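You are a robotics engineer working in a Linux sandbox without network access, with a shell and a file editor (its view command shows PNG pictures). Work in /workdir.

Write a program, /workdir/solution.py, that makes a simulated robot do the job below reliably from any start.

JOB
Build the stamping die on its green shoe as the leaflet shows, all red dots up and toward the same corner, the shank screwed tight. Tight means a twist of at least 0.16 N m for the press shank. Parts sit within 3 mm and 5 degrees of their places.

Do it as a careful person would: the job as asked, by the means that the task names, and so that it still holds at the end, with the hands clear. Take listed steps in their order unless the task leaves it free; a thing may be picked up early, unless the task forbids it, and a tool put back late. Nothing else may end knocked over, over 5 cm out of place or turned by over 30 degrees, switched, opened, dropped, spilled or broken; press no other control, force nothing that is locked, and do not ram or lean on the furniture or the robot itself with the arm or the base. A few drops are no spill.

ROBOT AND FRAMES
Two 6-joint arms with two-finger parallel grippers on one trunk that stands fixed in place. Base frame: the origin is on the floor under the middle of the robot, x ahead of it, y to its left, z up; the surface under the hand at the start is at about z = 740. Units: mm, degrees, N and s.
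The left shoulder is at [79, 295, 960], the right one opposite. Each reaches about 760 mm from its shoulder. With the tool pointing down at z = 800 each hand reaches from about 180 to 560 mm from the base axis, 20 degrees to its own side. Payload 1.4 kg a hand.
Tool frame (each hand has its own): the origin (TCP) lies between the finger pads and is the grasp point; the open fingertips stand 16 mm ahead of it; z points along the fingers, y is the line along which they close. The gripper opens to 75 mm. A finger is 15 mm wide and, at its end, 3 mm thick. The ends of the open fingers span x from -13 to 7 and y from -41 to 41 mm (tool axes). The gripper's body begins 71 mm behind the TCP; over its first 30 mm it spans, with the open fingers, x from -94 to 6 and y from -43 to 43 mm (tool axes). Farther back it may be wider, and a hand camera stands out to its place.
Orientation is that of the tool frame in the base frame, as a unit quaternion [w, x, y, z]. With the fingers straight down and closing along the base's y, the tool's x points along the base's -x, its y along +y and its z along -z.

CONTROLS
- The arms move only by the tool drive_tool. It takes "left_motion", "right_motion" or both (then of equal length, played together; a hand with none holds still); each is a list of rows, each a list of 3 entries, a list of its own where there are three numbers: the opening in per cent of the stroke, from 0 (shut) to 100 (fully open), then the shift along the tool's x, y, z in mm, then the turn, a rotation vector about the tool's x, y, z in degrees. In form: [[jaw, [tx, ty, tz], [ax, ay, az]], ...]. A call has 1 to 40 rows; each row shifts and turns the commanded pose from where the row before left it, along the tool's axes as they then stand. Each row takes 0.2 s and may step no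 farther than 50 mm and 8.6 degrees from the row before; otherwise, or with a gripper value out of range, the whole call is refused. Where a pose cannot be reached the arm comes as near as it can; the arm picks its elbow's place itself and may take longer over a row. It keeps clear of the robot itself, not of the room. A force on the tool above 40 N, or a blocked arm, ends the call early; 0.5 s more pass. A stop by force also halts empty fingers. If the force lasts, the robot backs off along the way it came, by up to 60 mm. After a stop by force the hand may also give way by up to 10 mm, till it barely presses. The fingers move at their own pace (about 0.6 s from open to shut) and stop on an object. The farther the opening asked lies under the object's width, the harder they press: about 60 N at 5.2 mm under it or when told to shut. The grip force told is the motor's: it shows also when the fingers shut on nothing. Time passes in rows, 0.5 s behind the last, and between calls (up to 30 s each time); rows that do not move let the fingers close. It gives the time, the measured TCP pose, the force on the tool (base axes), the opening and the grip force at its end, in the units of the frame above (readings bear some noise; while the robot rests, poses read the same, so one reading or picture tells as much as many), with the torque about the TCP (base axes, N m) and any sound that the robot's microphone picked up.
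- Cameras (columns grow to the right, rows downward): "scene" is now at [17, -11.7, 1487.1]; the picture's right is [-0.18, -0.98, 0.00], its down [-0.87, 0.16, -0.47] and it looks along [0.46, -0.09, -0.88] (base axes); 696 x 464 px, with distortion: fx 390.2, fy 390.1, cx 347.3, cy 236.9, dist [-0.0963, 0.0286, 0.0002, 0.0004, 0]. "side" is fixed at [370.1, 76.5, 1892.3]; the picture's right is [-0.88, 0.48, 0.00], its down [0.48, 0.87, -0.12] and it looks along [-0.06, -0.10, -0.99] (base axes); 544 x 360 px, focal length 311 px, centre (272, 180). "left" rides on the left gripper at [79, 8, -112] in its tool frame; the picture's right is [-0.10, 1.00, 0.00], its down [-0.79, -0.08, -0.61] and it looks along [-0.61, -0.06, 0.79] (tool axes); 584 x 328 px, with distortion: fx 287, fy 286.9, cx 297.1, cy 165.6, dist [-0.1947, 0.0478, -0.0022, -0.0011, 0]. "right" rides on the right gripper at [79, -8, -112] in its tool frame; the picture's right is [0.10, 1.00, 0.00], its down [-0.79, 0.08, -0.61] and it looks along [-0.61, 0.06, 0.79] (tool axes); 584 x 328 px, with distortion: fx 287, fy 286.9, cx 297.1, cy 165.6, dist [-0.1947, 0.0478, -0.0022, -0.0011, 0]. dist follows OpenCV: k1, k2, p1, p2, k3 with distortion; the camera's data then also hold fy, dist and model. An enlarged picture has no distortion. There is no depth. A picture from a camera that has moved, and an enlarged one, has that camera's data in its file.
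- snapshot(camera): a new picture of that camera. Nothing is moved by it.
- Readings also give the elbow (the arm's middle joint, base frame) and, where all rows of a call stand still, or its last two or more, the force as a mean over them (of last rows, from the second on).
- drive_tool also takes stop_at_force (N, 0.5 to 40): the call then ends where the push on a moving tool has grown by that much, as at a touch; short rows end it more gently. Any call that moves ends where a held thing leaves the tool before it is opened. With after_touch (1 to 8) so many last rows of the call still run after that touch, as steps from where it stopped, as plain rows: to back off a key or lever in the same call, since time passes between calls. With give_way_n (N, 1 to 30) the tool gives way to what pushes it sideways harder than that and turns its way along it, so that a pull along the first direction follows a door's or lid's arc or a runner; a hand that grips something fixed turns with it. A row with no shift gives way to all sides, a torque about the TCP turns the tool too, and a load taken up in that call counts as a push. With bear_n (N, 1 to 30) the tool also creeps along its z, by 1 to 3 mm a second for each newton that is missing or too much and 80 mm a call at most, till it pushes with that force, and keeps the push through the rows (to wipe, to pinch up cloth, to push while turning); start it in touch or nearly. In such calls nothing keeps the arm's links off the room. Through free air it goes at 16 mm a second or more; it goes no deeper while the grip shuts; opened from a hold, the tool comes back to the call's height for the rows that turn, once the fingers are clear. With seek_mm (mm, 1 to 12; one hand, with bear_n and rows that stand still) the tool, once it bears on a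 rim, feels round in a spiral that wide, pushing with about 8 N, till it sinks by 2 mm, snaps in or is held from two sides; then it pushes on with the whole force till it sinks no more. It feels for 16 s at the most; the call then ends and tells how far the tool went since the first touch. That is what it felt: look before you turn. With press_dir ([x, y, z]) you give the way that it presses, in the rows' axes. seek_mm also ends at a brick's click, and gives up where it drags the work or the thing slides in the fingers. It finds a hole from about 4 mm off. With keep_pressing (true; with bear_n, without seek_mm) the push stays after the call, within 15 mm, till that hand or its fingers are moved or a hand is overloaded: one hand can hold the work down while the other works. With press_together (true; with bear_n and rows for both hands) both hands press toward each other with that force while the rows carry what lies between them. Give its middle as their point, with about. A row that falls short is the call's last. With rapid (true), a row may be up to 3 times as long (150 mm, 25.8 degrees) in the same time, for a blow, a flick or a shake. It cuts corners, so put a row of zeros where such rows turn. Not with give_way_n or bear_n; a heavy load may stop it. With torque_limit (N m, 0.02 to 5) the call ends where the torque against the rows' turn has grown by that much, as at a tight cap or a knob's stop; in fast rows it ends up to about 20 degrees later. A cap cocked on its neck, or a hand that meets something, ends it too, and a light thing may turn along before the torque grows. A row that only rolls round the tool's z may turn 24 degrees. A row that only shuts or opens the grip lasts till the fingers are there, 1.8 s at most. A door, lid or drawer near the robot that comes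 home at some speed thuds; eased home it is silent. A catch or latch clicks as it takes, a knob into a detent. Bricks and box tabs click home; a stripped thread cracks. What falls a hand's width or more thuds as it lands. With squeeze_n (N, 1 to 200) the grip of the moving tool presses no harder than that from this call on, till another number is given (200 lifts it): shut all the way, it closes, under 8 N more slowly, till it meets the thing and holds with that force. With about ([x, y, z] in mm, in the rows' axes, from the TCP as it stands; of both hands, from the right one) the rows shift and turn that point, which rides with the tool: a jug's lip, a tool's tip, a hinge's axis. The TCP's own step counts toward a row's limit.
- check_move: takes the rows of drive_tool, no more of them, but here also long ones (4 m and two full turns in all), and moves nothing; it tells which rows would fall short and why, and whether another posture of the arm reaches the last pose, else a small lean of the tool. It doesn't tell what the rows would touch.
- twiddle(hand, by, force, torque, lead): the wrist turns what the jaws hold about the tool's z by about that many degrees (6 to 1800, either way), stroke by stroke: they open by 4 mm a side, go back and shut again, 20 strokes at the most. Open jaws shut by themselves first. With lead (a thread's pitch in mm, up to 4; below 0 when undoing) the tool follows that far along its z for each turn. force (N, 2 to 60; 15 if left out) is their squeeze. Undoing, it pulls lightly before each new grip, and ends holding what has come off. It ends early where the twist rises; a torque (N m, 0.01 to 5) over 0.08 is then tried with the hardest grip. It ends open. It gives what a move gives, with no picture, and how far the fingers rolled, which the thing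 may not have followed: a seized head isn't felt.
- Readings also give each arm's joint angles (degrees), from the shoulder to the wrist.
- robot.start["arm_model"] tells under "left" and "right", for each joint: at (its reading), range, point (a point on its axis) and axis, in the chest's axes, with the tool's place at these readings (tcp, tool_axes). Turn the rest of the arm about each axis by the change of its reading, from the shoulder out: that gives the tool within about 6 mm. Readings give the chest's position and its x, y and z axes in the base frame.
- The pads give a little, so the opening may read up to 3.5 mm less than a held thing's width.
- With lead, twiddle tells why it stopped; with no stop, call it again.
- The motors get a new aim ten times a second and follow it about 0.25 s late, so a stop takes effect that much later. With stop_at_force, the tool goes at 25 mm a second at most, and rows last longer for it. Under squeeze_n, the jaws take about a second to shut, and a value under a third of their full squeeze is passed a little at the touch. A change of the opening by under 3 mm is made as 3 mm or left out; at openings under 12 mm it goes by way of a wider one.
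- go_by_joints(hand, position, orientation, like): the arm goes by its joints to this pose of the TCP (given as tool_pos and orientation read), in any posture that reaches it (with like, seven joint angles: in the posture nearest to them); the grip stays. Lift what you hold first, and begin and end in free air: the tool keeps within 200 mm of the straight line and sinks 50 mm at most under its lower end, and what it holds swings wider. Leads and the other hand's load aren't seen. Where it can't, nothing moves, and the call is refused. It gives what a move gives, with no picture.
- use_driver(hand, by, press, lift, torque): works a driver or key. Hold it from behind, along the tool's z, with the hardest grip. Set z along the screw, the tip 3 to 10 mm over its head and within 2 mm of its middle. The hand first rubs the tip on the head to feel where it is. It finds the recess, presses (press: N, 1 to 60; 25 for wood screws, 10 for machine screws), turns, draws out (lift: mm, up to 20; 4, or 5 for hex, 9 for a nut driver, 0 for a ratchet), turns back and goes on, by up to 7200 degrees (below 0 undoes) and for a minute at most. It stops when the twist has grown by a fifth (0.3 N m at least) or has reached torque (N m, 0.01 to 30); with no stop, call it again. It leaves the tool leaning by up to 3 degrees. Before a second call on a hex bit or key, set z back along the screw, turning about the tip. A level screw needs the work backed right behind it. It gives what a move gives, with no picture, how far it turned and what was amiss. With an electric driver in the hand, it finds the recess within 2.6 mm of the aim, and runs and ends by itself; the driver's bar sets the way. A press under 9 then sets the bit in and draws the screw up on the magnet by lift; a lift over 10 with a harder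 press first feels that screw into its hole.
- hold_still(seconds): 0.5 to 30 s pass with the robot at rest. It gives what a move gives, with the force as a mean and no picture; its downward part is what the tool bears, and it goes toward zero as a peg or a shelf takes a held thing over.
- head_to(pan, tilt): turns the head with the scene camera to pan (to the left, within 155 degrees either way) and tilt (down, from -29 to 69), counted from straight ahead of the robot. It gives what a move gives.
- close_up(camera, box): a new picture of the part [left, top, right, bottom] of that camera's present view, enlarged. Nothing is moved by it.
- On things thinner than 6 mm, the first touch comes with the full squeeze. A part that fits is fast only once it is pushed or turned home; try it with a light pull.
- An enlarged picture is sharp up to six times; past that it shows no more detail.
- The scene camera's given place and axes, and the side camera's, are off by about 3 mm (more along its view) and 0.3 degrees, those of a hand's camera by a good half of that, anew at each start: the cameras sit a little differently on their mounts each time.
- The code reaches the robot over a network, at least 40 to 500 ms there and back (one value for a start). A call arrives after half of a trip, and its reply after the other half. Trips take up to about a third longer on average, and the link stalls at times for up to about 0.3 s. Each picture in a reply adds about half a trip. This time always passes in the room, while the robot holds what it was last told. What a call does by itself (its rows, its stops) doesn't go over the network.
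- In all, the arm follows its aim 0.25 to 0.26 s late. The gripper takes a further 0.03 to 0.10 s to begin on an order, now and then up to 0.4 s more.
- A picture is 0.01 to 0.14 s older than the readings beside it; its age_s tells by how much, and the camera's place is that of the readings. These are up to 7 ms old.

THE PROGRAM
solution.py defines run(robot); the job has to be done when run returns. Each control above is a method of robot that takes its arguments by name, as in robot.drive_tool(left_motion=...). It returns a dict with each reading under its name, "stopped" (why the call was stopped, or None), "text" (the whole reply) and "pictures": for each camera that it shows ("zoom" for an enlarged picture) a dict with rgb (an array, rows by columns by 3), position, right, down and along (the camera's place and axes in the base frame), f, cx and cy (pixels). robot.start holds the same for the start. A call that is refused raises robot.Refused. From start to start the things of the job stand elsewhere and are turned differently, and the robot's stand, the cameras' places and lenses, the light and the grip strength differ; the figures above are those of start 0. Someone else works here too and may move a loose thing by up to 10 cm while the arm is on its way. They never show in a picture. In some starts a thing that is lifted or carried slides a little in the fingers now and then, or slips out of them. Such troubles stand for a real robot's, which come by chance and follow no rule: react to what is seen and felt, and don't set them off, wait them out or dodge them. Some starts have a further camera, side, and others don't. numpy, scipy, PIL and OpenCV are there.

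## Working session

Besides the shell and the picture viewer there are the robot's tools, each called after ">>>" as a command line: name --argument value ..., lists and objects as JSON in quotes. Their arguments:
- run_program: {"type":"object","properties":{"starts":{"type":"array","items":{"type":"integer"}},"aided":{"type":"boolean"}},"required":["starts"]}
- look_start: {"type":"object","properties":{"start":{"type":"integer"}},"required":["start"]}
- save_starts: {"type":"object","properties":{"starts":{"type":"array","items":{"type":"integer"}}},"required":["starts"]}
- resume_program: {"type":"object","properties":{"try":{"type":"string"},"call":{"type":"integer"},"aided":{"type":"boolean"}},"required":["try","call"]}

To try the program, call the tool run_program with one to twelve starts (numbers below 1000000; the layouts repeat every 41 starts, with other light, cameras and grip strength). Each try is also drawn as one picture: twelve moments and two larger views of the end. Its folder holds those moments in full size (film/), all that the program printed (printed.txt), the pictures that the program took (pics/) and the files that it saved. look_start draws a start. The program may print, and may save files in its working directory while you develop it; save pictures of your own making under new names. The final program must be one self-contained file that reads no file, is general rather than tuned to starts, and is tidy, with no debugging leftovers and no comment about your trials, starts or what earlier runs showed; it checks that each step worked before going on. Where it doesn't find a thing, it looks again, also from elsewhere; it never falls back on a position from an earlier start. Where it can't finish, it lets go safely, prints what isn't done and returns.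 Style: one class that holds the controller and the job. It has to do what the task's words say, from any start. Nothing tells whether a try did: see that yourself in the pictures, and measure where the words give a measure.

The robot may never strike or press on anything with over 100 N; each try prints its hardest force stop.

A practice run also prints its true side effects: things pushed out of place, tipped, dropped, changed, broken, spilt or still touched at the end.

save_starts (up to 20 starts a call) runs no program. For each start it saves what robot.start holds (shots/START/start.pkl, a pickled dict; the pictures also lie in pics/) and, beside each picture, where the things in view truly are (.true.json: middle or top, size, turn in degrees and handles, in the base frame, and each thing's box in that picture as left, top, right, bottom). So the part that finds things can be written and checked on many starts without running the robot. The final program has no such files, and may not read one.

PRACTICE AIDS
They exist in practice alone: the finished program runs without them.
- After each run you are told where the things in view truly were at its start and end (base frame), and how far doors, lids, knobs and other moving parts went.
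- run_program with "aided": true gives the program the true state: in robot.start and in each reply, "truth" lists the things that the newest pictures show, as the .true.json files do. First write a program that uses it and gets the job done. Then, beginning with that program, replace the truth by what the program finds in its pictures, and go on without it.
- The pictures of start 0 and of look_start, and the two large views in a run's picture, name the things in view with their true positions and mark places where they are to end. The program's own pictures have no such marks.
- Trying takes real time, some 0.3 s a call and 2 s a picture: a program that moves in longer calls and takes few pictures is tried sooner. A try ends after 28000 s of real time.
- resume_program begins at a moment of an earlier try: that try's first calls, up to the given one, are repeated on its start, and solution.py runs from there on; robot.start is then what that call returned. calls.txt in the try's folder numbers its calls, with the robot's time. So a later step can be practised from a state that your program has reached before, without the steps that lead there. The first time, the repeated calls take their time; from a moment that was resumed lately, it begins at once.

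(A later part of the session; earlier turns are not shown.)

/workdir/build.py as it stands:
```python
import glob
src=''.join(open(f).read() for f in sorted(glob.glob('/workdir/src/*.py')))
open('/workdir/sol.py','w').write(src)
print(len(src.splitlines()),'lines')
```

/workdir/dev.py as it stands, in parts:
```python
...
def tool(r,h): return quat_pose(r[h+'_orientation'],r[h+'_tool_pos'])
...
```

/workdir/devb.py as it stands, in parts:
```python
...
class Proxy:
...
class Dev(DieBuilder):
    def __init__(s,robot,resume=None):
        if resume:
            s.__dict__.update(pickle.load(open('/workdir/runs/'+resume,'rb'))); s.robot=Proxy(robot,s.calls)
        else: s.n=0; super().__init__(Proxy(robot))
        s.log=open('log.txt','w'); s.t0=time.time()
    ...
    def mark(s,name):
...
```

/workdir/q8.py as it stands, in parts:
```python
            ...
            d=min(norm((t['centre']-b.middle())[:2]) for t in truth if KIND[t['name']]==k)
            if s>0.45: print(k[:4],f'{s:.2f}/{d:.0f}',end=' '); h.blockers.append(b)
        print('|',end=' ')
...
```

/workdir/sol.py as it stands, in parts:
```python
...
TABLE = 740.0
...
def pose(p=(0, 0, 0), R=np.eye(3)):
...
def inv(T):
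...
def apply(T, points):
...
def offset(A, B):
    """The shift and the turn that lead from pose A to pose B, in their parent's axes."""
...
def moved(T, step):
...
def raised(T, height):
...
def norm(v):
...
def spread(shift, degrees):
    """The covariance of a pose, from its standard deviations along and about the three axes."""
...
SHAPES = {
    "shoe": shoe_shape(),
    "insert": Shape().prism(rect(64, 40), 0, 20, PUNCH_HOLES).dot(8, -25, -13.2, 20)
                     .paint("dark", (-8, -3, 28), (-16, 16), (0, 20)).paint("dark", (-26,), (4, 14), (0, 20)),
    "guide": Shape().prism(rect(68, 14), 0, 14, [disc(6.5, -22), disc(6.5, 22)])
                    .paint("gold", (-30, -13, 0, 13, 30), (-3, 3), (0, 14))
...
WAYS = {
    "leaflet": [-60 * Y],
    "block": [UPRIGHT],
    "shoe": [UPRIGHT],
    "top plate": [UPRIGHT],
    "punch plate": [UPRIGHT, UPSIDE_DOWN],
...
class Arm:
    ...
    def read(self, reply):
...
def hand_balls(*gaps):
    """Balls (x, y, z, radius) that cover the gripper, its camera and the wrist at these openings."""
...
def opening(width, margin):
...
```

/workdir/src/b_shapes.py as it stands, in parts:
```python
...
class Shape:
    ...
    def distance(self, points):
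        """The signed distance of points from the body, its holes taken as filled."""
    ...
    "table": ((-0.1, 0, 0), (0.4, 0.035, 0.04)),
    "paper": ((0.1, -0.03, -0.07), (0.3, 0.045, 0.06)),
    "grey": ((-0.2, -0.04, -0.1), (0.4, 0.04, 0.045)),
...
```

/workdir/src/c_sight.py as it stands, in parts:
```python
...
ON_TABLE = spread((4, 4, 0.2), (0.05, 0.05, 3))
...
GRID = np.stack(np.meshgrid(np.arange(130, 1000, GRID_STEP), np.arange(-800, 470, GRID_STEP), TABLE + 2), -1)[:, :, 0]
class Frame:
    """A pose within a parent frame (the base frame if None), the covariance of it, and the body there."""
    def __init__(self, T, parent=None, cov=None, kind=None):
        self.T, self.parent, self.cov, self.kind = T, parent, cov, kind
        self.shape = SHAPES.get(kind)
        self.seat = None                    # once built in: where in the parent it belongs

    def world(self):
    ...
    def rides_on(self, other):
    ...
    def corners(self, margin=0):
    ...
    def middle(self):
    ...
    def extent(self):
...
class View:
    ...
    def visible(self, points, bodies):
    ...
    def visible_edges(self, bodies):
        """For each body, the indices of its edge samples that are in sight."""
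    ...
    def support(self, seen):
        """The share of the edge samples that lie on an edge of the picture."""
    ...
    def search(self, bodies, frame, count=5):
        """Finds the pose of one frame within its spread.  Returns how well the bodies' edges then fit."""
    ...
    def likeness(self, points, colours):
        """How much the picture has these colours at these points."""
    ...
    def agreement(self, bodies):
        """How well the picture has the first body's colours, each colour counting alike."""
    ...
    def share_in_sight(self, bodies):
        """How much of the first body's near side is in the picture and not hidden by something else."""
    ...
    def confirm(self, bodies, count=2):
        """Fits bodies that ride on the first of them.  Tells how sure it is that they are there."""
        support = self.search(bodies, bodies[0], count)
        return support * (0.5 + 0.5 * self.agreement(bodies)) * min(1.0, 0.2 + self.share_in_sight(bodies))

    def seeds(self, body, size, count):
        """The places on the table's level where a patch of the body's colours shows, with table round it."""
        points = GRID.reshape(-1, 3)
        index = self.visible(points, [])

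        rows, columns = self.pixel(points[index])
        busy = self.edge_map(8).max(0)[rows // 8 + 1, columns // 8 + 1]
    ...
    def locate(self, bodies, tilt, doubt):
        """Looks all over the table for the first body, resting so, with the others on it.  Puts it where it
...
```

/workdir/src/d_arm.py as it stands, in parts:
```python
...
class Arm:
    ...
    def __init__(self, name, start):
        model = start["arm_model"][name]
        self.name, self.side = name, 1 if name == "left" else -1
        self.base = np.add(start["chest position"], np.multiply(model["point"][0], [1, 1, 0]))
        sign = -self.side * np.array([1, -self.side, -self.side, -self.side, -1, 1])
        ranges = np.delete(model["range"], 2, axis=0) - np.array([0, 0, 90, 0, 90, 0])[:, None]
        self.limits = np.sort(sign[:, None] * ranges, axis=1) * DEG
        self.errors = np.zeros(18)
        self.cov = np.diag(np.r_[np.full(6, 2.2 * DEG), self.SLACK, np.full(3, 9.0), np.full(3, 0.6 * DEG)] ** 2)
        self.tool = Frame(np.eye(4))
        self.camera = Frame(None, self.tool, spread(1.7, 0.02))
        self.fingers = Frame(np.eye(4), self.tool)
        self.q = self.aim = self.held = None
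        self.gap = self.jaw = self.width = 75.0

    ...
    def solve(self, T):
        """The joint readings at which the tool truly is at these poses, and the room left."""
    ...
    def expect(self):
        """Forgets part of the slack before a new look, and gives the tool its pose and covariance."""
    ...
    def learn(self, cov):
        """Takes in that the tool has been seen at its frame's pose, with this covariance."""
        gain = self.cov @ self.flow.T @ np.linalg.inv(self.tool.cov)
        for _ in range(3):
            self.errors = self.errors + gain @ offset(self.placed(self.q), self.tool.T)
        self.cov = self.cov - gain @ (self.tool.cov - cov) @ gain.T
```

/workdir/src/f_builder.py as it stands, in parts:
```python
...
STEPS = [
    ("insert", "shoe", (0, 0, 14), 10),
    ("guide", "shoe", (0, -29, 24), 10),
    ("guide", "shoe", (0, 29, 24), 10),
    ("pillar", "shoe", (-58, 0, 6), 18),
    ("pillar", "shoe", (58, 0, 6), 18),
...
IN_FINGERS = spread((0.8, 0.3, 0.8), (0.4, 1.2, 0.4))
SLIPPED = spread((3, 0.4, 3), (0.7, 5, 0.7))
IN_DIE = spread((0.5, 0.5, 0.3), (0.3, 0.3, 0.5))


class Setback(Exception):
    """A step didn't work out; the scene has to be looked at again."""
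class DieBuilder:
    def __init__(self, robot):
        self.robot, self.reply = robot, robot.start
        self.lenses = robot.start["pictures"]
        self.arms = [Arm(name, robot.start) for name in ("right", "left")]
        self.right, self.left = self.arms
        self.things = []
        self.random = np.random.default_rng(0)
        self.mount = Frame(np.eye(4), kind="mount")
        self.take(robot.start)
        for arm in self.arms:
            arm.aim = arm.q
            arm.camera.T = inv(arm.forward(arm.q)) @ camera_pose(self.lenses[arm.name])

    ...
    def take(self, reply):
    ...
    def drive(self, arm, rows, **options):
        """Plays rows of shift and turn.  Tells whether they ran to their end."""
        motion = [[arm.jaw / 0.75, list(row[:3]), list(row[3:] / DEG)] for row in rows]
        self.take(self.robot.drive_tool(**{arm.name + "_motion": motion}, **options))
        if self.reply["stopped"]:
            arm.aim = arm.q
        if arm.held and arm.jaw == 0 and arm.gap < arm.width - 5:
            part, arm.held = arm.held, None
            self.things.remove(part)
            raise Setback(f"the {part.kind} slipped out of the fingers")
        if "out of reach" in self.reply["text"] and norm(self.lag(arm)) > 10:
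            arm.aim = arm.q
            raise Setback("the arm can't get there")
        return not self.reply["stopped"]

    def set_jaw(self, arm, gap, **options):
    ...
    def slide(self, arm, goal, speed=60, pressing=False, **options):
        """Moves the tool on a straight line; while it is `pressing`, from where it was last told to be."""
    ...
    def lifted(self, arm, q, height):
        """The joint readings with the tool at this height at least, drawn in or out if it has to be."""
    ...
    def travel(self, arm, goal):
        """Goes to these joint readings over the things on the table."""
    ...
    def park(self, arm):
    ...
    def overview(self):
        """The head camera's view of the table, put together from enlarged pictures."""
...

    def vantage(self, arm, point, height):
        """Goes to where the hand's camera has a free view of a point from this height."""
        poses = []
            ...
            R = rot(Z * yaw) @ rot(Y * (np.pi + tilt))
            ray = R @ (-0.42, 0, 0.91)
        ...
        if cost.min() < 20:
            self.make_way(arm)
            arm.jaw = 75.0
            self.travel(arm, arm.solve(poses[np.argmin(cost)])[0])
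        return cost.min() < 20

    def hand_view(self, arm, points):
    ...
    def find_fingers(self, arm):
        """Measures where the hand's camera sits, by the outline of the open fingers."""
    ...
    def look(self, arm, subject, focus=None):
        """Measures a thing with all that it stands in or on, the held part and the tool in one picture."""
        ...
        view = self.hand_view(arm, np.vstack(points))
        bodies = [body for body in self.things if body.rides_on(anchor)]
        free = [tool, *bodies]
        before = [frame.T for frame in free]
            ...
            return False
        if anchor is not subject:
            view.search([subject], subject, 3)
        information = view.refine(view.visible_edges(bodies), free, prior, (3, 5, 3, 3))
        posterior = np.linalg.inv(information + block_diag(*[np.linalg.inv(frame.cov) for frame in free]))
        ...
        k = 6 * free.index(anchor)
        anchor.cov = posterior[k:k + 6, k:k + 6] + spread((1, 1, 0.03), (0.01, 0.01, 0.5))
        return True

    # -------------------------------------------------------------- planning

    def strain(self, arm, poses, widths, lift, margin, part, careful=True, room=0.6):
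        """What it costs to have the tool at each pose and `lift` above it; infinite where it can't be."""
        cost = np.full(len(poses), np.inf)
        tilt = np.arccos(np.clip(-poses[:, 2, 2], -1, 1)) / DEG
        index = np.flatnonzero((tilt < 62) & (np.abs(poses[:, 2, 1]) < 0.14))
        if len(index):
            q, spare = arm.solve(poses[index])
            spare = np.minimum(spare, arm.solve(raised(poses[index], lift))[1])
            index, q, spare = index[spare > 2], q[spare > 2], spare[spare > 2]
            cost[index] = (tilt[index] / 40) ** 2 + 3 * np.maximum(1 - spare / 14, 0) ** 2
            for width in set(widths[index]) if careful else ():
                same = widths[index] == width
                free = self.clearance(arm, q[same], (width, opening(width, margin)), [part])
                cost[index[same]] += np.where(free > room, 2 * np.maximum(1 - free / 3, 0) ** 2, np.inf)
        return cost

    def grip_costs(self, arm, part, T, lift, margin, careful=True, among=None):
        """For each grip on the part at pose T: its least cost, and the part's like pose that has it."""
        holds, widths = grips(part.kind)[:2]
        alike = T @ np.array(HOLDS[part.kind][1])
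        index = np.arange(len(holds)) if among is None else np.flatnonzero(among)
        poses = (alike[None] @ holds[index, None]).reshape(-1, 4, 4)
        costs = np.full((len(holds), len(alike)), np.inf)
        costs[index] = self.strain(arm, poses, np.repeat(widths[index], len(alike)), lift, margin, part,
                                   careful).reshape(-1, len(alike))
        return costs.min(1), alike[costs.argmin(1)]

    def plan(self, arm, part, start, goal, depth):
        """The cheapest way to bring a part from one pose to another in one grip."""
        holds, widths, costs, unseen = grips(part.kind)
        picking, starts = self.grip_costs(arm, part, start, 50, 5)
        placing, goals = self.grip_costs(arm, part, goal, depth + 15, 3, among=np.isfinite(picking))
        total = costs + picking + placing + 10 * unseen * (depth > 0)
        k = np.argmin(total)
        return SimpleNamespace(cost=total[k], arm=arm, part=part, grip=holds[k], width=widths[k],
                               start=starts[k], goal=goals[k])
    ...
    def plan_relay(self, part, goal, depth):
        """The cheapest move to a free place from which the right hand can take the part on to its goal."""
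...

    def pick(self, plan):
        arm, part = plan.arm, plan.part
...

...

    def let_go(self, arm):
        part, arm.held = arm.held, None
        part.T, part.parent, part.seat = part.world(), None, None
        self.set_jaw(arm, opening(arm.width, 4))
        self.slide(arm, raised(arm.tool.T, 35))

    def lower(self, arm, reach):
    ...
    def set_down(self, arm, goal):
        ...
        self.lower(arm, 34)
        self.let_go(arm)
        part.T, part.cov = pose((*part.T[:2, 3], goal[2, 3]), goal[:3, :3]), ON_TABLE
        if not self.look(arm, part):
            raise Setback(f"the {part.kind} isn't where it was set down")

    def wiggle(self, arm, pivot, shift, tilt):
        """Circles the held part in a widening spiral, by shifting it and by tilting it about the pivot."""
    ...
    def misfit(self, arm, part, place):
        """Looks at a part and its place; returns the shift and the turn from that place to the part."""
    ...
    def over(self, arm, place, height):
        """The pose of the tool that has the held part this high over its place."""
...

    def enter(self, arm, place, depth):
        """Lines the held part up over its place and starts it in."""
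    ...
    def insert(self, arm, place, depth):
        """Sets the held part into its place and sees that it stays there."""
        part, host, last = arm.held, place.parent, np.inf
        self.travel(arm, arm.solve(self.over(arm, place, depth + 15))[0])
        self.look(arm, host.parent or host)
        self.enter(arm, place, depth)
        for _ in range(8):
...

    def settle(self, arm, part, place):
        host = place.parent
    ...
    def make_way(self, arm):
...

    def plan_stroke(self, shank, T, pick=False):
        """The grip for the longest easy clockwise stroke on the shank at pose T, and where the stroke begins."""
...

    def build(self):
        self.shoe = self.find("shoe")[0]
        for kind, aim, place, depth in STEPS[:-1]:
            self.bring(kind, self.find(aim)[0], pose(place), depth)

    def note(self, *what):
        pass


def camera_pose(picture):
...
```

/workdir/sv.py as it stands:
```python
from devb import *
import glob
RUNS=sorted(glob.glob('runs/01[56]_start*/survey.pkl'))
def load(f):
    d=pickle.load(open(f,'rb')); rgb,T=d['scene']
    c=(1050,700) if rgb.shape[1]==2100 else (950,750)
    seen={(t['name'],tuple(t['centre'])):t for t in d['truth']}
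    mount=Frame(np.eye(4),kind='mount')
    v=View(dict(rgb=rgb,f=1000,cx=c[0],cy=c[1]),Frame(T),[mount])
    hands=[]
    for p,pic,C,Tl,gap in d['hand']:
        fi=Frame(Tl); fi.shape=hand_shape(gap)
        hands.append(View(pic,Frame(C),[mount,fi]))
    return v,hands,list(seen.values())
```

View /workdir/v/a.png

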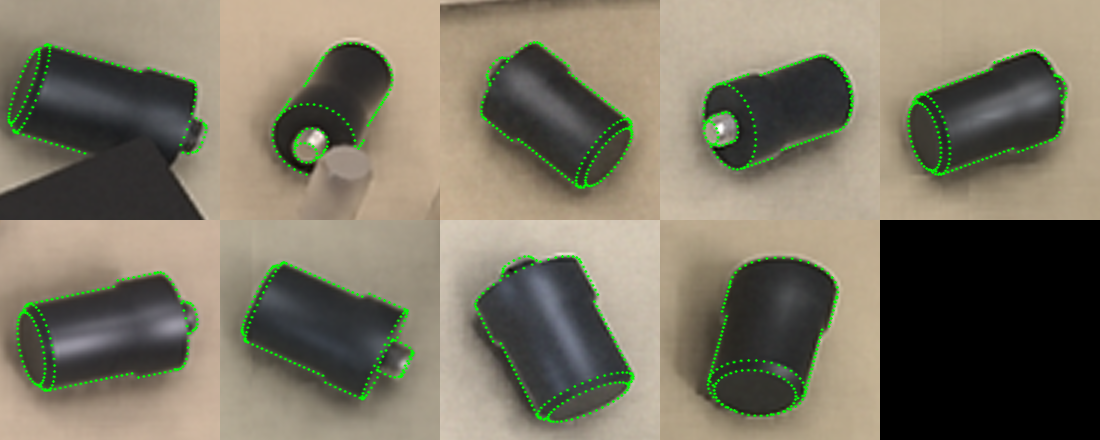

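```bash
cd /workdir && python3 - <<'E'
s=open('src/c_sight.py').read()
s=s.replace('''        support = self.search(bodies, bodies[0], count)
        return support * (0.5 + 0.5 * self.agreement(bodies)) * min(1.0, 0.2 + self.share_in_sight(bodies))
''','''        support = self.search(bodies, bodies[0], count)
        low, high = bodies[0].extent()
        ring = GRID[((GRID > low - 16) & (GRID < high + 16))[..., :2].all(2)]
        ring = ring[np.abs(bodies[0].distance(ring) - 11) < 5]
        ring = ring[self.visible(ring, bodies)]
        bare = self.likeness(ring, ["shade"]).mean() if len(ring) else 0
        return (support * (0.5 + 0.5 * self.agreement(bodies)) * min(1.0, 0.3 + bare)
                * min(1.0, 0.2 + self.share_in_sight(bodies)))
''')
open('src/c_sight.py','w').write(s)
s=open('src/b_shapes.py').read()
s=s.replace('''    "paper": ((''','''    "shade": ((-0.25, 0.01, 0.01), (0.5, 0.06, 0.07)),
    "paper": ((''')
open('src/b_shapes.py','w').write(s)
E
python3 build.py; sed -i "s/if s>0.45: print/if s>0.42: print/" q8.py; export OMP_NUM_THREADS=1;  (python3 q4.py 0 5 > o1.txt 2>&1 &) ; python3 q4.py 5 9 > o2.txt; sleep 6; cat o1.txt o2.txt | sed 's/\[[^]]*\]//; s/[a-z]\{3,4\} \+0\././g'; (python3 q8.py 0 4 > o1.txt 2>&1 &) ; python3 q8.py 4 9 >o2.txt; sleep 5; cat o1.txt o2.txt | python3 -c "
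import sys,re
for l in sys.stdin:
    if 'false' in l: print(l.strip(),end=' || ')
    else: print([m for m in re.findall(r'(\w+) +([\d.]+)/(\d+)',l) if int(m[2])>48], 'true',sorted(m[1] for m in re.findall(r'(\w+) +([\d.]+)/(\d+)',l) if int(m[2])<=48)[:4])"
```

```text
1363 lines
015_start54/ .85 .79 .82 .91 .72 .90 .70 .73 .93 .92 .88 .43 .92 .68 6s
016_start137 .59 .75 .81 .84!9mm,-0d .66 .83 .84 .83 .82 .77 .85 .80 .90 .66 6s
016_start175 .78 .82 .81 .88 .82 .79 .86 .78 .81 .71 .88 .81 .90 .69 6s
016_start213 .88 .79 .79 .92 .77 .87 .76 .83 .88 .87 .85 .83 .90 .64 6s
016_start262 .78 .73 .81 .89 .82 .87 .82 .77 .92 .81 .88 .81 .92 .67 6s
016_start289 .73 .78 .88 .91 .73 .84 .85 .80 .86 .82 .86 .78 .91 .66 6s
016_start346 .79 .81 .77 .89 .74 .85 .80 .77 .84 .71 .82 .81 .88 .69 6s
016_start47/ .75 .78 .74 .87 .74 .85 .85 .85 .68 .59 .84 .78 .87 .55 6s
016_start85/ .82 .79 .80 .93 .85 .88 .79 .81 .83 .82 .84 .78 .90 .76 7s
015_start54/ false: inse 0.33 spri 0.43 shan 0.40 pill 0.49 || [('punc', '0.43', '585'), ('rest', '0.42', '241'), ('shan', '0.44', '759'), ('shan', '0.45', '656')] true ['0.52', '0.54', '0.56', '0.60']
016_start137 false: pill 0.42 || [('punc', '0.49', '830'), ('shan', '0.43', '345')] true ['0.50', '0.54', '0.60', '0.64']
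016_start175 false: inse 0.38 shan 0.36 pill 0.59 roun 0.35 || [('shan', '0.44', '460'), ('shan', '0.44', '615'), ('shan', '0.48', '465')] true ['0.46', '0.52', '0.53', '0.57']
016_start213 false: shan 0.44 pill 0.55 || [('shan', '0.44', '334'), ('punc', '0.46', '289'), ('shan', '0.46', '398'), ('shan', '0.46', '627')] true ['0.44', '0.55', '0.56', '0.58']
016_start262 false: inse 0.43 shan 0.39 pill 0.58 || [('shan', '0.44', '279'), ('shan', '0.53', '405'), ('inse', '0.55', '53'), ('shan', '0.53', '712')] true ['0.42', '0.66', '0.72', '0.75']
016_start289 false: inse 0.33 shan 0.40 pill 0.54 || [('shan', '0.42', '266'), ('shan', '0.43', '715'), ('shan', '0.46', '734')] true ['0.45', '0.60', '0.66', '0.67']
016_start346 false: inse 0.39 shan 0.35 pill 0.46 || [('shan', '0.49', '130'), ('rest', '0.45', '188'), ('inse', '0.51', '71'), ('shan', '0.45', '335')] true ['0.58', '0.72', '0.81', '0.83']
016_start47/ false: shan 0.42 pill 0.52 || [('squa', '0.43', '506')] true ['0.50', '0.55', '0.55', '0.55']
016_start85/ false: pill 0.44 || [('shan', '0.49', '105')] true ['0.55', '0.59', '0.72', '0.80']
```

```bash
cd /workdir && python3 - <<'E'
s=open('src/f_builder.py').read()
def rep(a,b,n=1):
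    global s
    assert s.count(a)>=1,a
    s=s.replace(a,b) if n==0 else s.replace(a,b,n)
def cut(a,b,new):
    global s
    i=s.index(a); j=s.index(b,i); s=s[:i]+new+s[j:]
rep('''IN_DIE = spread((0.5, 0.5, 0.3), (0.3, 0.3, 0.5))
''','''IN_BLOCK = spread((1, 1, 0.1), (0.5, 0.5, 1))
# Where the hands look for what the head can't see: first along the robot's mount, then farther out.
SEARCH_POINTS = [(210, -330), (210, -100), (210, -560), (210, 180), (400, -600), (430, -350), (430, -100),
                 (430, 200), (620, -500), (620, -250)]
PITCH = 1.5
TIGHT = 0.3
''')
rep('''        self.things = []
''','''        self.things, self.missing, self.failures = [], [], []
        for kind in WAYS:
            self.missing += [Frame(np.eye(4), kind=kind) for _ in range(1 + (kind in ("guide", "pillar", "spring")))]
        self.shoe, block = (next(thing for thing in self.missing if thing.kind == kind) for kind in ("shoe", "block"))
        for part, x in zip(self.missing[-3:], (-75, -25, 25)):
            part.put(block, pose((x, 0, 6)), IN_BLOCK)
        self.attempt = self.table = None
''')
rep('''            part, arm.held = arm.held, None
            self.things.remove(part)
            raise Setback''','''            part, arm.held = arm.held, None
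            self.lose(part)
            raise Setback''')
rep('''    def vantage(self, arm, point, height):''','''    def vantage(self, arm, point, height):''')
rep('''            self.make_way(arm)
            arm.jaw = 75.0
            self.travel(arm, arm.solve(poses[np.argmin(cost)])[0])''','''            arm.jaw = 75.0
            self.travel(arm, arm.solve(poses[np.argmin(cost)])[0])''')
rep('''        bodies = [body for body in self.things if body.rides_on(anchor)]
        free = [tool, *bodies]''','''        bodies = self.riders(anchor)
        free = [tool, *bodies]''')
rep('''        if anchor is not subject:
            view.search([subject], subject, 3)
        information''','''        own_support = support if anchor is subject else view.search([subject], subject, 3)
        information''')
rep('''spread((1, 1, 0.03), (0.01, 0.01, 0.5))
        return True
''','''spread((1, 1, 0.03), (0.01, 0.01, 0.5))
        self.scores += (own_support, view.agreement([subject]))
        return own_support > 0.35

    # ------------------------------------------------------------- surveying

    def find(self, kind):
        return [thing for thing in self.things if thing.kind == kind]

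    def riders(self, root):
        """A thing, and then all that stands in or on it."""
        return [root] + [body for body in self.things + self.missing if body.parent is root]

    def lose(self, thing):
        thing.T, thing.parent, thing.seat = thing.world(), None, None
        for body in self.riders(thing):
            self.things.remove(body)
            self.missing.append(body)

    def seek(self, view, doubt):
        """Looks for the missing things in one picture.  Returns those that it finds."""
        found = []
        for root in sorted(self.missing, key=lambda thing: list(WAYS).index(thing.kind)):
            if root.parent is not None:
                continue
            bodies, fits = self.riders(root), []
            for tilt in WAYS[root.kind]:
                if not fits or fits[0][0] < 0.72:
                    fits.append((view.locate(bodies, tilt, doubt) - 0.05 * bool(fits), root.T))
            score, root.T = max(fits, key=lambda fit: fit[0])
            self.note("seek", root.kind, score, root.middle())
            if score > 0.54:
                root.cov = ON_TABLE
                self.missing = [body for body in self.missing if body not in bodies]
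                self.things += bodies
                view.blockers += bodies
                found.append(root)
        return found

    def survey(self):
        """Sees that each thing is still where it was, and finds those that aren't."""
        for arm in self.arms:
            self.park(arm)
        view = self.overview()
        for root in [thing for thing in self.things if thing.parent is None]:
            bodies, before, root.cov = self.riders(root), root.T, 2 * ON_TABLE
            if view.share_in_sight(bodies) < 0.7:
                continue
            if view.confirm(bodies, 4) < 0.5:
                root.T = before
                self.lose(root)
                view.blockers = [self.mount, *self.things]
        self.seek(view, 0)
        for block in self.find("block"):
            for part in self.riders(block)[1:]:
                if view.support(view.visible_edges([part])) < 0.35:
                    self.lose(part)
                    view.blockers.remove(part)
                    self.seek(view, 0)
        for point in SEARCH_POINTS:
            arm = self.left if point[1] > 0 else self.right
            if self.missing and self.things and not (self.right.held or self.left.held):
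                self.wake(arm)
                self.search_round(arm, np.array([*point, TABLE]))
        if self.table is None and not self.missing:
            parts = [thing.corners()[:, :2] for thing in self.things if thing.kind != "leaflet"]
            self.table = ConvexHull(np.vstack(parts)).equations

    def search_round(self, arm, point):
        if not self.vantage(arm, point, 320):
            return
        view = self.hand_view(arm, point + np.array([(-150, 0, 0), (150, 0, 0), (0, -150, 0), (0, 150, 0)]))
        for thing in self.seek(view, spread((2, 2, 6), (1.5, 1.5, 0))):
            thing.cov = spread((10, 10, 0.2), (0.05, 0.05, 4))
            if not self.look(arm, thing):
                self.lose(thing)

    def wake(self, arm):
        """Makes room for an arm.  Before its first work, it learns its errors by looking at two large things."""
        for other in self.arms:
            if other is not arm:
                self.park(other)
        large = [thing for thing in self.things if thing.parent is None and 150 < thing.shape.sizes[0] < 250]
        for thing in sorted(large, key=lambda thing: norm(thing.middle() - arm.base - 300 * X)):
            if arm.looks < 2 and self.vantage(arm, thing.middle(), 280):
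                self.look(arm, thing)
''')
rep('''            cost[index] = (tilt[index] / 40) ** 2 + 3 * np.maximum(1 - spare / 14, 0) ** 2
''','''            cost[index] = (tilt[index] / 40) ** 2 + 3 * np.maximum(1 - spare / 14, 0) ** 2
            for T in self.failures:
                cost[index] += 2 * np.exp(-(((poses[index] - T) / [0.4, 0.4, 0.4, 25]) ** 2).sum((1, 2)))
''')
cut("    def pick(self, plan):","    def let_go",'''    def grip_pose(self, plan, height=0):
        return raised(plan.part.world() @ plan.grip, height)

    def sight(self, arm, part):
        """Looks at a part that is about to be taken, and sees that its colours and its dot are as expected."""
        if not self.look(arm, part) or part.kind in DOTTED and self.view.agreement([part]) < 0.6:
            self.lose(part.parent if part.parent and self.scores[0] < 0.4 else part)
            raise Setback(f"the {part.kind} isn't where it was")

    def reach_for(self, plan):
        """Brings the open fingers down round a part."""
        arm, part = plan.arm, plan.part
        alike = inv(part.world()) @ plan.start
        part.T, part.seat = part.T @ alike, None if part.seat is None else part.seat @ alike
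        self.attempt = self.grip_pose(plan)
        rim = part.extent()[1][2] - apply(self.attempt, hand_balls(plan.width)[:6, :3])[:, 2].min()
        arm.expect()
        hover = self.attempt[2, 3] + rim + 15 + 2.5 * np.sqrt(arm.tool.cov[2, 2])
        arm.jaw = 75.0
        self.travel(arm, self.lifted(arm, arm.solve(self.attempt)[0], hover))
        self.sight(arm, part)
        arm.jaw = opening(plan.width, 6)
        for _ in range(3):
            self.slide(arm, self.grip_pose(plan, rim + 6))
            self.sight(arm, part)
            if norm(offset(arm.tool.T, self.grip_pose(plan))[:2]) < 2:
                break
        if not self.slide(arm, self.grip_pose(plan), stop_at_force=15):
            raise Setback(f"the fingers met something at the {part.kind}")

    def grasp(self, plan):
        """Centres the fingers on the part between them and shuts them."""
        arm, part = plan.arm, plan.part
        for _ in range(3):
            if not self.look(arm, part) or norm(offset(arm.tool.T, self.grip_pose(plan)) * [0.7, 0.7, 1, 30, 30, 30]) < 1.2:
                break
            self.slide(arm, self.grip_pose(plan))
        self.set_jaw(arm, 0)
        if abs(arm.gap + 1 - plan.width) > 3:
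            raise Setback(f"the fingers missed the {part.kind}")
        miss = offset(inv(plan.grip), inv(arm.tool.T) @ part.world()) * [1, 0, 1, 0, 1, 0]
        arm.origin = Frame(part.T, part.parent, kind=part.kind)
        part.put(arm.tool, moved(inv(plan.grip), miss), IN_FINGERS)
        arm.held, arm.width = part, arm.gap

    def pick(self, plan):
        self.wake(plan.arm)
        self.reach_for(plan)
        self.grasp(plan)
        self.slide(plan.arm, raised(plan.arm.tool.T, 40))

''')
rep('''        self.set_jaw(arm, opening(arm.width, 4))
        self.slide(arm, raised(arm.tool.T, 35))
''','''        self.set_jaw(arm, opening(arm.width, 4))
''')
rep('''        self.let_go(arm)
        part.T, part.cov''','''        self.let_go(arm)
        self.slide(arm, raised(arm.tool.T, 35))
        part.T, part.cov''')
rep('''        self.let_go(arm)
        self.settle(arm, part, place)
''','''        self.let_go(arm)
        self.slide(arm, raised(arm.tool.T, 35))
        if self.settle(arm, part, place, 0, 3) > 4:
            raise Setback(f"the {part.kind} didn't stay down")
        part.built_in = part.parent is self.shoe
''')
rep('''        part, host, last = arm.held, place.parent, np.inf
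        self.travel(arm, arm.solve(self.over(arm, place, depth + 15))[0])
        self.look(arm, host.parent or host)
        self.enter''','''        part, last = arm.held, np.inf
        self.carry_to(arm, place, depth)
        self.enter''')
rep('''    def enter(self''','''    def carry_to(self, arm, place, depth):
        host = place.parent
        self.attempt = self.over(arm, place, 0)
        self.travel(arm, arm.solve(self.over(arm, place, depth + 15))[0])
        if not self.look(arm, host.parent or host):
            raise Setback(f"the {host.kind} isn't where it was")

    def enter(self''')
cut("    def settle(self","    def plan_stroke",'''    def settle(self, arm, part, place, height, doubt):
        """Measures how high over its place a part stands that was let go there."""
        host = place.parent.parent or place.parent
        part.put(host, inv(host.T) @ raised(place.world(), height), spread((0.5, 0.5, doubt), (1.5, 1.5, 1)))
        height = self.misfit(arm, part, place)[2]
        play = 0.5 + part.T[2, 3] / 100
        part.cov = spread((play, play, 0.3), (0.3, 0.3, play))
        return height

    def bring(self, kind, host, seat, depth):
        """Takes a loose part of this kind to its seat, by way of a free place on the table if need be."""
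        for _ in range(3):
            goal = host.world() @ seat
            loose = [part for part in self.find(kind) if not part.built_in]
            if not loose:
                raise Setback(f"the {kind} can't be found")
            plan = min((self.plan(self.right, part, part.world(), goal, depth) for part in loose), key=lambda p: p.cost)
            relay = self.plan_relay(plan.part, goal, depth) if plan.cost > 3 else None
            self.note("plan", kind, plan.cost, relay and (relay.cost, relay.arm.name, relay.goal[:3, 3]))
            if relay and relay.cost + 1.5 < plan.cost:
                self.pick(relay)
                self.set_down(relay.arm, relay.goal)
            elif np.isfinite(plan.cost):
                place = Frame(inv(host.world()) @ plan.goal, host, kind=kind)
                self.pick(plan)
                return self.insert(self.right, place, depth)
        raise Setback(f"the {kind} can't be reached")

    # -------------------------------------------------------------- screwing

''')
cut("    def build(self):","    def note",'''    def build(self):
        for arm in self.arms:
            self.find_fingers(arm)
        self.take(self.robot.head_to(pan=-8, tilt=55))
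        self.survey()
        for kind, aim, place, depth in STEPS[:-1]:
            self.bring(kind, self.find(aim)[0], pose(place), depth)

''')
rep("PITCH = 1.5","DOTTED = (\"insert\", \"stripper\", \"punch plate\")\nPITCH = 1.5")
open('src/f_builder.py','w').write(s)
s=open('src/c_sight.py').read()
rep('''        self.seat = None                    # once built in: where in the parent it belongs
''','''        self.seat = None                    # where in its parent it is expected
        self.built_in = False

    def put(self, parent, T, cov):
        self.parent, self.T, self.seat, self.cov = parent, T, T, cov
''')
open('src/c_sight.py','w').write(s)
s=open('src/d_arm.py').read()
rep("self.q = self.aim = self.held = None","self.q = self.aim = self.held = self.origin = None\n        self.looks = 0")
rep("        gain = self.cov @","        self.looks += 1\n        gain = self.cov @")
open('src/d_arm.py','w').write(s)
s=open('devb.py').read()
rep("s.__dict__.update(pickle.load(open('/workdir/runs/'+resume,'rb'))); s.robot=Proxy(robot,s.calls)","s.__dict__.update(pickle.load(open('/workdir/runs/'+resume,'rb'))); s.robot=Proxy(robot,s.calls)\n            for t in s.things+s.missing: t.shape=SHAPES[t.kind]")
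open('devb.py','w').write(s)
E
python3 build.py; cat > solution.py <<'E'
import sys
sys.path.insert(0,'/workdir')
from devb import *
def run(robot):
    b=Dev(robot)
    try:
        b.build(); b.bring('shank',b.find('rest')[0],pose((0,0,3)),7); b.mark('screw')
    except Setback as e: b.note('SETBACK',e); print('SETBACK',e)
    except Exception: b.note(traceback.format_exc()); print('EXC')
    b.note('real',time.time()-b.t0)
E
```

```text
1484 lines
```

>>> run_program --starts '[10,54]'

```text
start 10: the program ran to its end; ended at 337 s after 184 calls; force stops 0; side effects: sd stripper is still touched; picture: runs/017_start10/film.png
truly, at the start (base frame, mm): die shoe middle [387.0, -126.0, 756.0], turned -75.0 degrees; die insert middle [259.0, -221.0, 750.0], turned -174.0 degrees; guide pillar middle [506.0, -324.0, 802.0], turned -90.0 degrees; strip guide middle [502.0, -111.0, 747.0], turned 49.0 degrees; die spring middle [432.0, -286.0, 756.0], turned 64.0 degrees; guide pillar middle [506.0, -374.0, 802.0], turned -90.0 degrees; strip guide middle [387.0, 12.0, 747.0], turned 160.0 degrees; die spring middle [263.0, -343.0, 756.0], turned -23.0 degrees; stripper plate middle [293.0, 174.0, 744.0], turned -62.0 degrees; punch plate middle [417.0, 131.0, 746.0], turned 77.0 degrees; round punch middle [506.0, -424.0, 775.0], turned -90.0 degrees; square punch middle [517.0, -196.0, 769.0], turned 84.0 degrees; top plate middle [542.0, 75.0, 749.0], turned 90.0 degrees; press shank middle [350.0, -310.0, 753.0], turned 91.0 degrees; shank rest middle [380.0, -440.0, 745.0], turned -90.0 degrees; tool block middle [506.0, -399.0, 755.0], turned -90.0 degrees
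truly, at the end (base frame, mm): die shoe middle [387.0, -126.0, 756.0], turned -75.0 degrees; die insert middle [387.0, -126.0, 764.0], turned -75.0 degrees; guide pillar middle [375.0, -76.0, 782.0], turned -164.0 degrees; strip guide middle [415.0, -118.0, 771.0], turned 104.0 degrees; die spring middle [432.0, -286.0, 756.0], turned 64.0 degrees; guide pillar middle [402.0, -181.0, 802.0], turned -73.0 degrees; strip guide middle [359.0, -134.0, 771.0], turned 105.0 degrees; die spring middle [263.0, -343.0, 756.0], turned -23.0 degrees; stripper plate middle [387.0, -125.0, 794.0], turned -75.0 degrees; punch plate middle [417.0, 131.0, 746.0], turned 77.0 degrees; round punch middle [506.0, -424.0, 775.0], turned -90.0 degrees; square punch middle [517.0, -196.0, 769.0], turned 84.0 degrees; top plate middle [542.0, 75.0, 749.0], turned 90.0 degrees; press shank middle [350.0, -310.0, 753.0], turned 91.0 degrees; tool block middle [506.0, -399.0, 755.0], turned -90.0 degrees; shank rest middle [380.0, -440.0, 745.0], turned -90.0 degrees
SETBACK the stripper doesn't go down

start 54: the program ran to its end; ended at 66 s after 27 calls; force stops 0; side effects: none; picture: runs/017_start54/film.png
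truly, at the start (base frame, mm): die shoe middle [451.0, -103.0, 756.0], turned -122.0 degrees; die insert middle [206.0, -158.0, 750.0], turned -64.0 degrees; guide pillar middle [469.0, -249.0, 802.0], turned -96.0 degrees; strip guide middle [324.0, -203.0, 747.0], turned 62.0 degrees; die spring middle [290.0, -109.0, 756.0], turned -108.0 degrees; guide pillar middle [464.0, -299.0, 802.0], turned -96.0 degrees; strip guide middle [347.0, 46.0, 747.0], turned -92.0 degrees; die spring middle [180.0, -254.0, 756.0], turned -78.0 degrees; stripper plate middle [229.0, 289.0, 744.0], turned -125.0 degrees; punch plate middle [222.0, 68.0, 746.0], turned 69.0 degrees; round punch middle [460.0, -349.0, 775.0], turned -96.0 degrees; square punch middle [642.0, -316.0, 769.0], turned 42.0 degrees; top plate middle [446.0, 143.0, 749.0], turned -88.0 degrees; press shank middle [533.0, -497.0, 753.0], turned -74.0 degrees; tool block middle [462.0, -324.0, 755.0], turned -96.0 degrees; shank rest middle [330.0, -390.0, 745.0], turned -90.0 degrees
truly, at the end (base frame, mm): die shoe middle [451.0, -103.0, 756.0], turned -122.0 degrees; die insert middle [206.0, -158.0, 750.0], turned -64.0 degrees; guide pillar middle [469.0, -249.0, 802.0], turned -96.0 degrees; strip guide middle [324.0, -203.0, 747.0], turned 62.0 degrees; die spring middle [290.0, -109.0, 756.0], turned -108.0 degrees; guide pillar middle [464.0, -299.0, 802.0], turned -96.0 degrees; strip guide middle [347.0, 46.0, 747.0], turned -92.0 degrees; die spring middle [180.0, -254.0, 756.0], turned -78.0 degrees; stripper plate middle [229.0, 289.0, 744.0], turned -125.0 degrees; punch plate middle [222.0, 68.0, 746.0], turned 69.0 degrees; round punch middle [460.0, -349.0, 775.0], turned -96.0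 degrees; square punch middle [642.0, -316.0, 769.0], turned 42.0 degrees; top plate middle [446.0, 143.0, 749.0], turned -88.0 degrees; press shank middle [533.0, -497.0, 753.0], turned -74.0 degrees; shank rest middle [330.0, -390.0, 745.0], turned -90.0 degrees; leaflet middle [661.0, -39.0, 873.0], turned -90.0 degrees
SETBACK the arm can't get there
```

```bash
cd /workdir && python3 lg.py runs/017_start10 | grep -v "MARK\|seek" | cut -c1-330; python3 lg.py runs/017_start54 0 70 200 | tail -22
```

```text
  40.5 plan insert 0.71 None (1.2,0.7d,z11.9) (1.4,0.6d,z12.3) (0.5,0.6d,z13.8) W (1.7,0.4d,z9.4) (1.3,0.5d,z14.3) (0.9,0.5d,z13.2) (0.2,0.7d,z-0.5) (0.6,1.7d,z-0.2)
  87.4 plan guide 0.65 None (1.5,0.5d,z14.4) (0.8,0.1d,z12.9) (0.4,0.3d,z0.1) (0.3,2.2d,z-0.7)
 116.5 plan guide 0.65 None (1.3,0.5d,z13.6) (0.3,0.5d,z12.6) W (0.2,1.0d,z0.1) (0.4,0.6d,z-0.7)
 152.9 plan pillar 0.27 None (27.2,0.9d,z6.8) (2.7,8.7d,z18.3) (6.1,5.0d,z23.2) (4.6,4.7d,z21.0) (0.7,0.6d,z-2.4) (1.3,3.6d,z-0.7)
 192.2 plan pillar 0.27 None (1.1,0.3d,z19.0) (1.5,0.3d,z19.4) (1.3,0.5d,z20.4) (1.0,0.6d,z22.0) (0.6,0.5d,z-0.0) (0.8,0.6d,z-1.3)
 226.0 plan stripper 2.34 None (0.2,0.4d,z83.2) W (1.2,0.8d,z12.6) (1.4,0.7d,z12.4) W (1.1,0.6d,z12.4) W (0.6,0.1d,z12.3) W (0.6,0.8d,z12.2) W (0.8,0.7d,z12.4) W (0.2,1.2d,z12.4) W (0.2,1.0d,z12.4) W
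 336.5 SETBACK the stripper doesn't go down
 336.5 real 358.16

 11.9 seek spring 0.8 [ 296.1 -109.6 756. ]
 11.9 seek spring 0.4 [ 186.3 -254.7 756. ]
 11.9 seek rest 0.9 [ 335.8 -389.3 745. ]
 11.9 seek shank 0.6 [ 538.6 -495.6 753.7]
 32.5 . r 26 miss [-4.1 1.8 2.3 | 0.1 -0.5 -0.1] F [-1.2, -0.3, 0.0] Tz 0.0 gap 75.0 0.0 
 32.5 look 1 block [0.7 1. 0.7 0.9] f 288 rel [-1.3 5.4 -1.0 | -2.7 0.7 1.8]
 36.1 . r 10 miss [0.8 0.1 -0.4 | 0.1 0.3 0.1] F [0.7, 0.3, 0.1] Tz 0.0 gap 75.0 0.0 
 36.1 look 2 shoe [0.7 1. 0.7 0.9] f 404 rel [-0.5 6.3 -0.6 | -0.1 -0.9 1.0]
 44.9 . r 36 miss [0.8 -2.3 -0.6 | -0.3 0.1 0.3] F [1.0, 0.6, 1.5] Tz 0.0 gap 75.0 0.1 
 44.9 seek spring 0.8 [ 180.8 -252.2 756. ]
 44.9 look 3 spring [0.8 1. 0.8 0.9] f 716 rel [-2.3 2.2 -2.8 | -0.7 -0.6 -0.0]
 44.9 MARK insert 21
 44.9 plan insert inf (np.float64(34.6684604982887), 'left', array([ 231.4, -177.7, 760. ]))
 51.4 . r 16 miss [-1.8 2.0 -1.1 | 0.3 -0.0 -0.4] F [0.3, 0.6, 0.0] Tz -0.0 gap 75.0 0.0 
 58.3 . l 30 miss [-2.5 1.1 1.3 | 0.0 -0.3 -0.0] F [0.2, -0.4, 0.8] Tz 0.0 gap 75.0 0.0 
 58.3 look 4 stripper [0.7 1. 0.7 0.9 ] f 291 rel [-0.4 6.3 6.5 | 1.1 3.3 0.8]
 62.0 . l 11 miss [-0.1 -0.8 -1.7 | 0.2 0.0 -0.0] F [-0.4, -0.5, -0.5] Tz -0.0 gap 75.0 0.0 
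 62.0 look 5 top plate [0.8 1. 0.8 1. ] f 386 rel [-3.0 4.5 -3.0 | -2.5 -0.3 0.3]
 66.2 . l 29 miss [142.0 218.5 272.7 | 17.4 -16.5 54.4] F [-1.0, 1.2, -1.2] Tz 0.0 gap 75.0 0.1 left hand out of reach, approached as far as the arm can: row 12 (row 12: joint 4 at its end (1 is at th
 66.2 SETBACK the arm can't get there
 66.2 real 58.6
```

View /workdir/runs/017_start10/film.png

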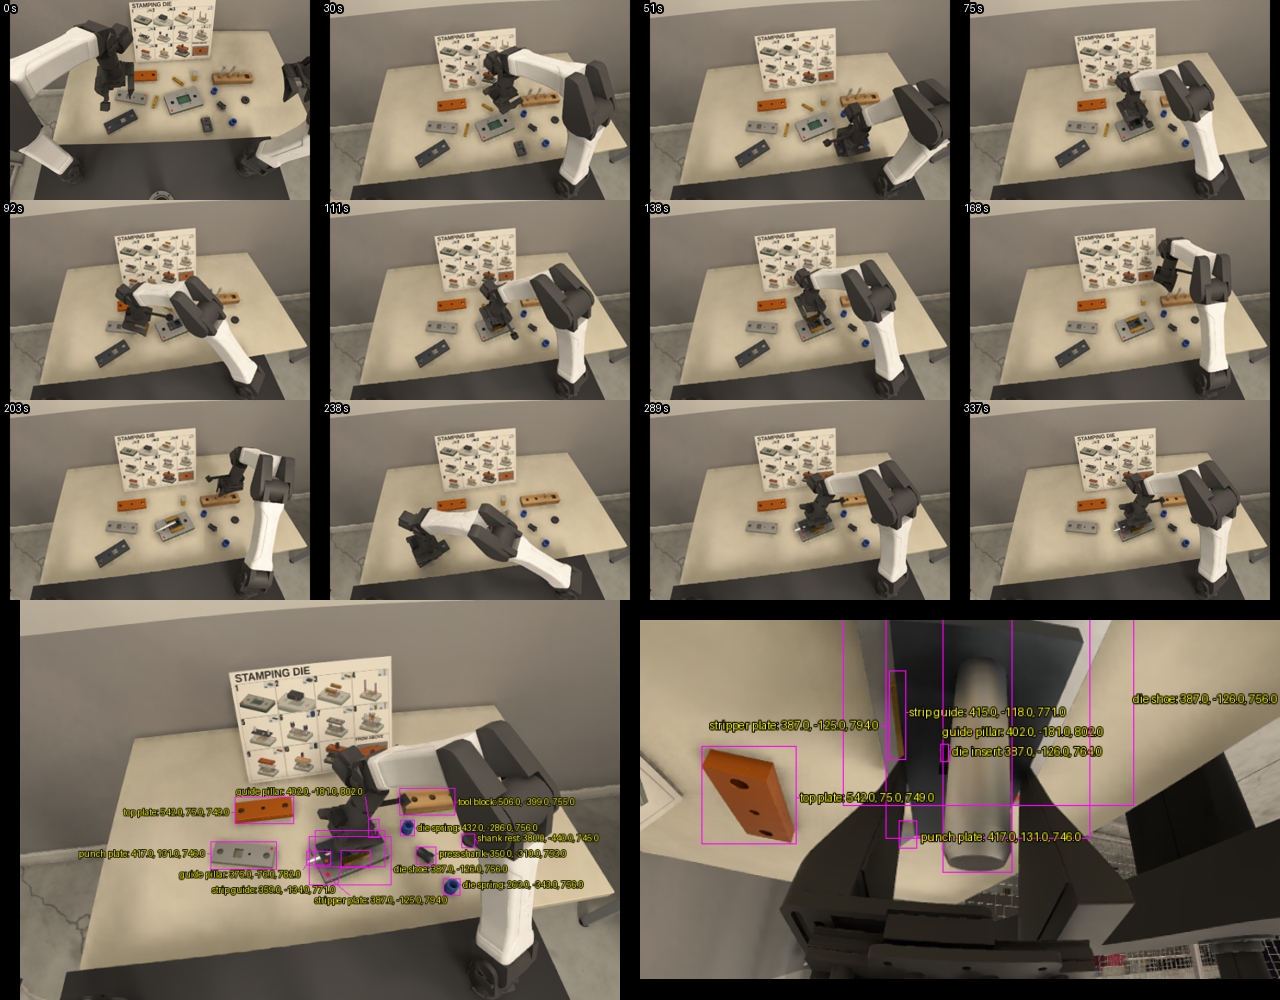

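```bash
cd /workdir && python3 lg.py runs/017_start10 166 192.3 175 | cut -c1-175; python3 - <<'E'
import cv2,numpy as np,re
n=[int(m) for m in re.findall(r'^ *(?:17\d|18\d|19[0-2])\.\d +look (\d+)',open('/workdir/runs/017_start10/log.txt').read(),re.M)]
print(n)
ims=[cv2.resize(cv2.imread(f'/workdir/runs/017_start10/look{k:03d}.jpg'),(584,328)) for k in [n[0],n[1],n[2],n[3],n[-2],n[-1]]]
cv2.imwrite('/workdir/v/a.png',np.vstack([np.hstack(ims[i:i+2]) for i in (0,2,4)]))
E
```

```text
 166.1 . r 1 miss [-0.1 -0.8 0.0 | 0.2 0.1 -0.1] F [-2.3, -0.2, 0.8] Tz 0.0 gap 14.8 58.8 
 168.3 . r 7 miss [0.9 1.0 -2.9 | 0.0 0.3 0.1] F [0.4, 0.3, -1.8] Tz -0.0 gap 15.2 58.8 
 174.2 . r 25 miss [-5.7 14.3 11.4 | 4.2 0.9 0.6] F [-2.9, 3.0, 15.3] Tz -0.0 gap 15.2 58.8 
 174.2 look 36 shoe [0.8 0.3 0.8 0.9] f 398 rel [-1.4 2.5 3.2 | 1.1 0.3 0.3] held [-4.5 -0.1 -0.8 | -1.1 2.4 0.0]
 176.8 . r 6 miss [7.1 -17.6 -9.4 | -4.7 -1.8 -0.5] F [-1.2, -1.8, 0.1] Tz 0.0 gap 15.2 58.6 
 176.8 look 37 shoe [0.8 0.4 0.8 0.9] f 352 rel [3.0 1.9 -2.5 | 0.2 -0.4 -0.3] held [2.8 0.1 2.9 | 0.3 5.3 -0.0]
 176.8 error [12.1 -24.3 6.8 | -0.0 -0.3 -0.9]
 179.5 . r 6 miss [-0.9 -0.6 -2.3 | 0.1 0.2 0.0] F [-0.5, -0.7, -1.8] Tz 0.0 gap 15.2 59.0 
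 179.5 look 38 shoe [0.8 0.3 0.8 0.9] f 414 rel [1.2 -0.2 0.1 | 0.0 0.0 -0.1] held [3.7 0.4 -0.0 | 0.2 8.3 -0.0]
 179.5 error [-1.7 2.0 18.2 | 8.1 2.8 -0.2]
 181.7 . r 4 miss [-1.3 1.9 1.1 | 0.3 0.3 -0.3] F [-1.7, -1.6, -1.1] Tz 0.0 gap 15.2 59.2 
 181.7 look 39 shoe [0.8 0.4 0.8 0.9 ] f 384 rel [-0.8 0.5 -0.1 | 0.2 0.1 0.1] held [1.7 0.2 -1.9 | -0.0 4.3 0.0]
 181.7 error [-1.7 5.8 23.1 | 4.7 1.3 -0.2]
 183.8 . r 3 miss [-0.5 0.8 -0.7 | 0.1 0.0 0.1] F [0.8, 1.1, -1.4] Tz 0.0 gap 15.2 59.3 
 183.8 look 40 shoe [0.8 0.5 0.8 0.8 ] f 364 rel [0.0 0.0 -0.5 | -0.0 -0.1 -0.0] held [2.9 0.4 -2.5 | 0.2 4.5 -0.1]
 183.8 error [-1.0 4.5 21.0 | 4.3 1.6 0.1]
 186.4 . r 6 miss [1.3 -0.3 0.4 | 0.5 0.4 0.2] F [-1.5, -2.3, -1.8] Tz 0.0 gap 15.2 59.2 
 188.4 . r 6 miss [1.3 -0.9 0.5 | 0.3 0.5 0.2] F [0.2, -1.0, -2.0] Tz 0.0 gap 15.2 59.3 
 188.4 look 41 shoe [0.8 0.5 0.8 0.8 ] f 349 rel [-0.3 0.0 0.3 | 0.1 -0.0 0.0] held [0.0 -0.1 0.1 | 0.1 -0.0 -0.0]
 188.4 error [0.7 -0.1 -2.4 | 0.2 0.5 0.2]
 190.2 . r 1 miss [1.1 -2.0 0.5 | 0.1 0.4 0.3] F [1.4, 1.0, -0.5] Tz 0.0 gap 23.4 0.1 
 192.2 . r 6 miss [-0.5 0.1 -1.2 | -0.1 0.0 0.0] F [0.1, 1.3, -0.1] Tz 0.0 gap 23.4 0.1 
 192.2 look 42 pillar [0.7 1. 0.5 0.5 ] f 302 rel [0.4 0.4 -0.3 | -0.0 0.1 -0.1]
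 192.2 error [1.2 0.4 -0.6 | 2.1 -2.9 -0.0]
 192.2 MARK pillar 118
 192.2 plan pillar 0.2 None

[36, 37, 38, 39, 40, 41, 42]
```

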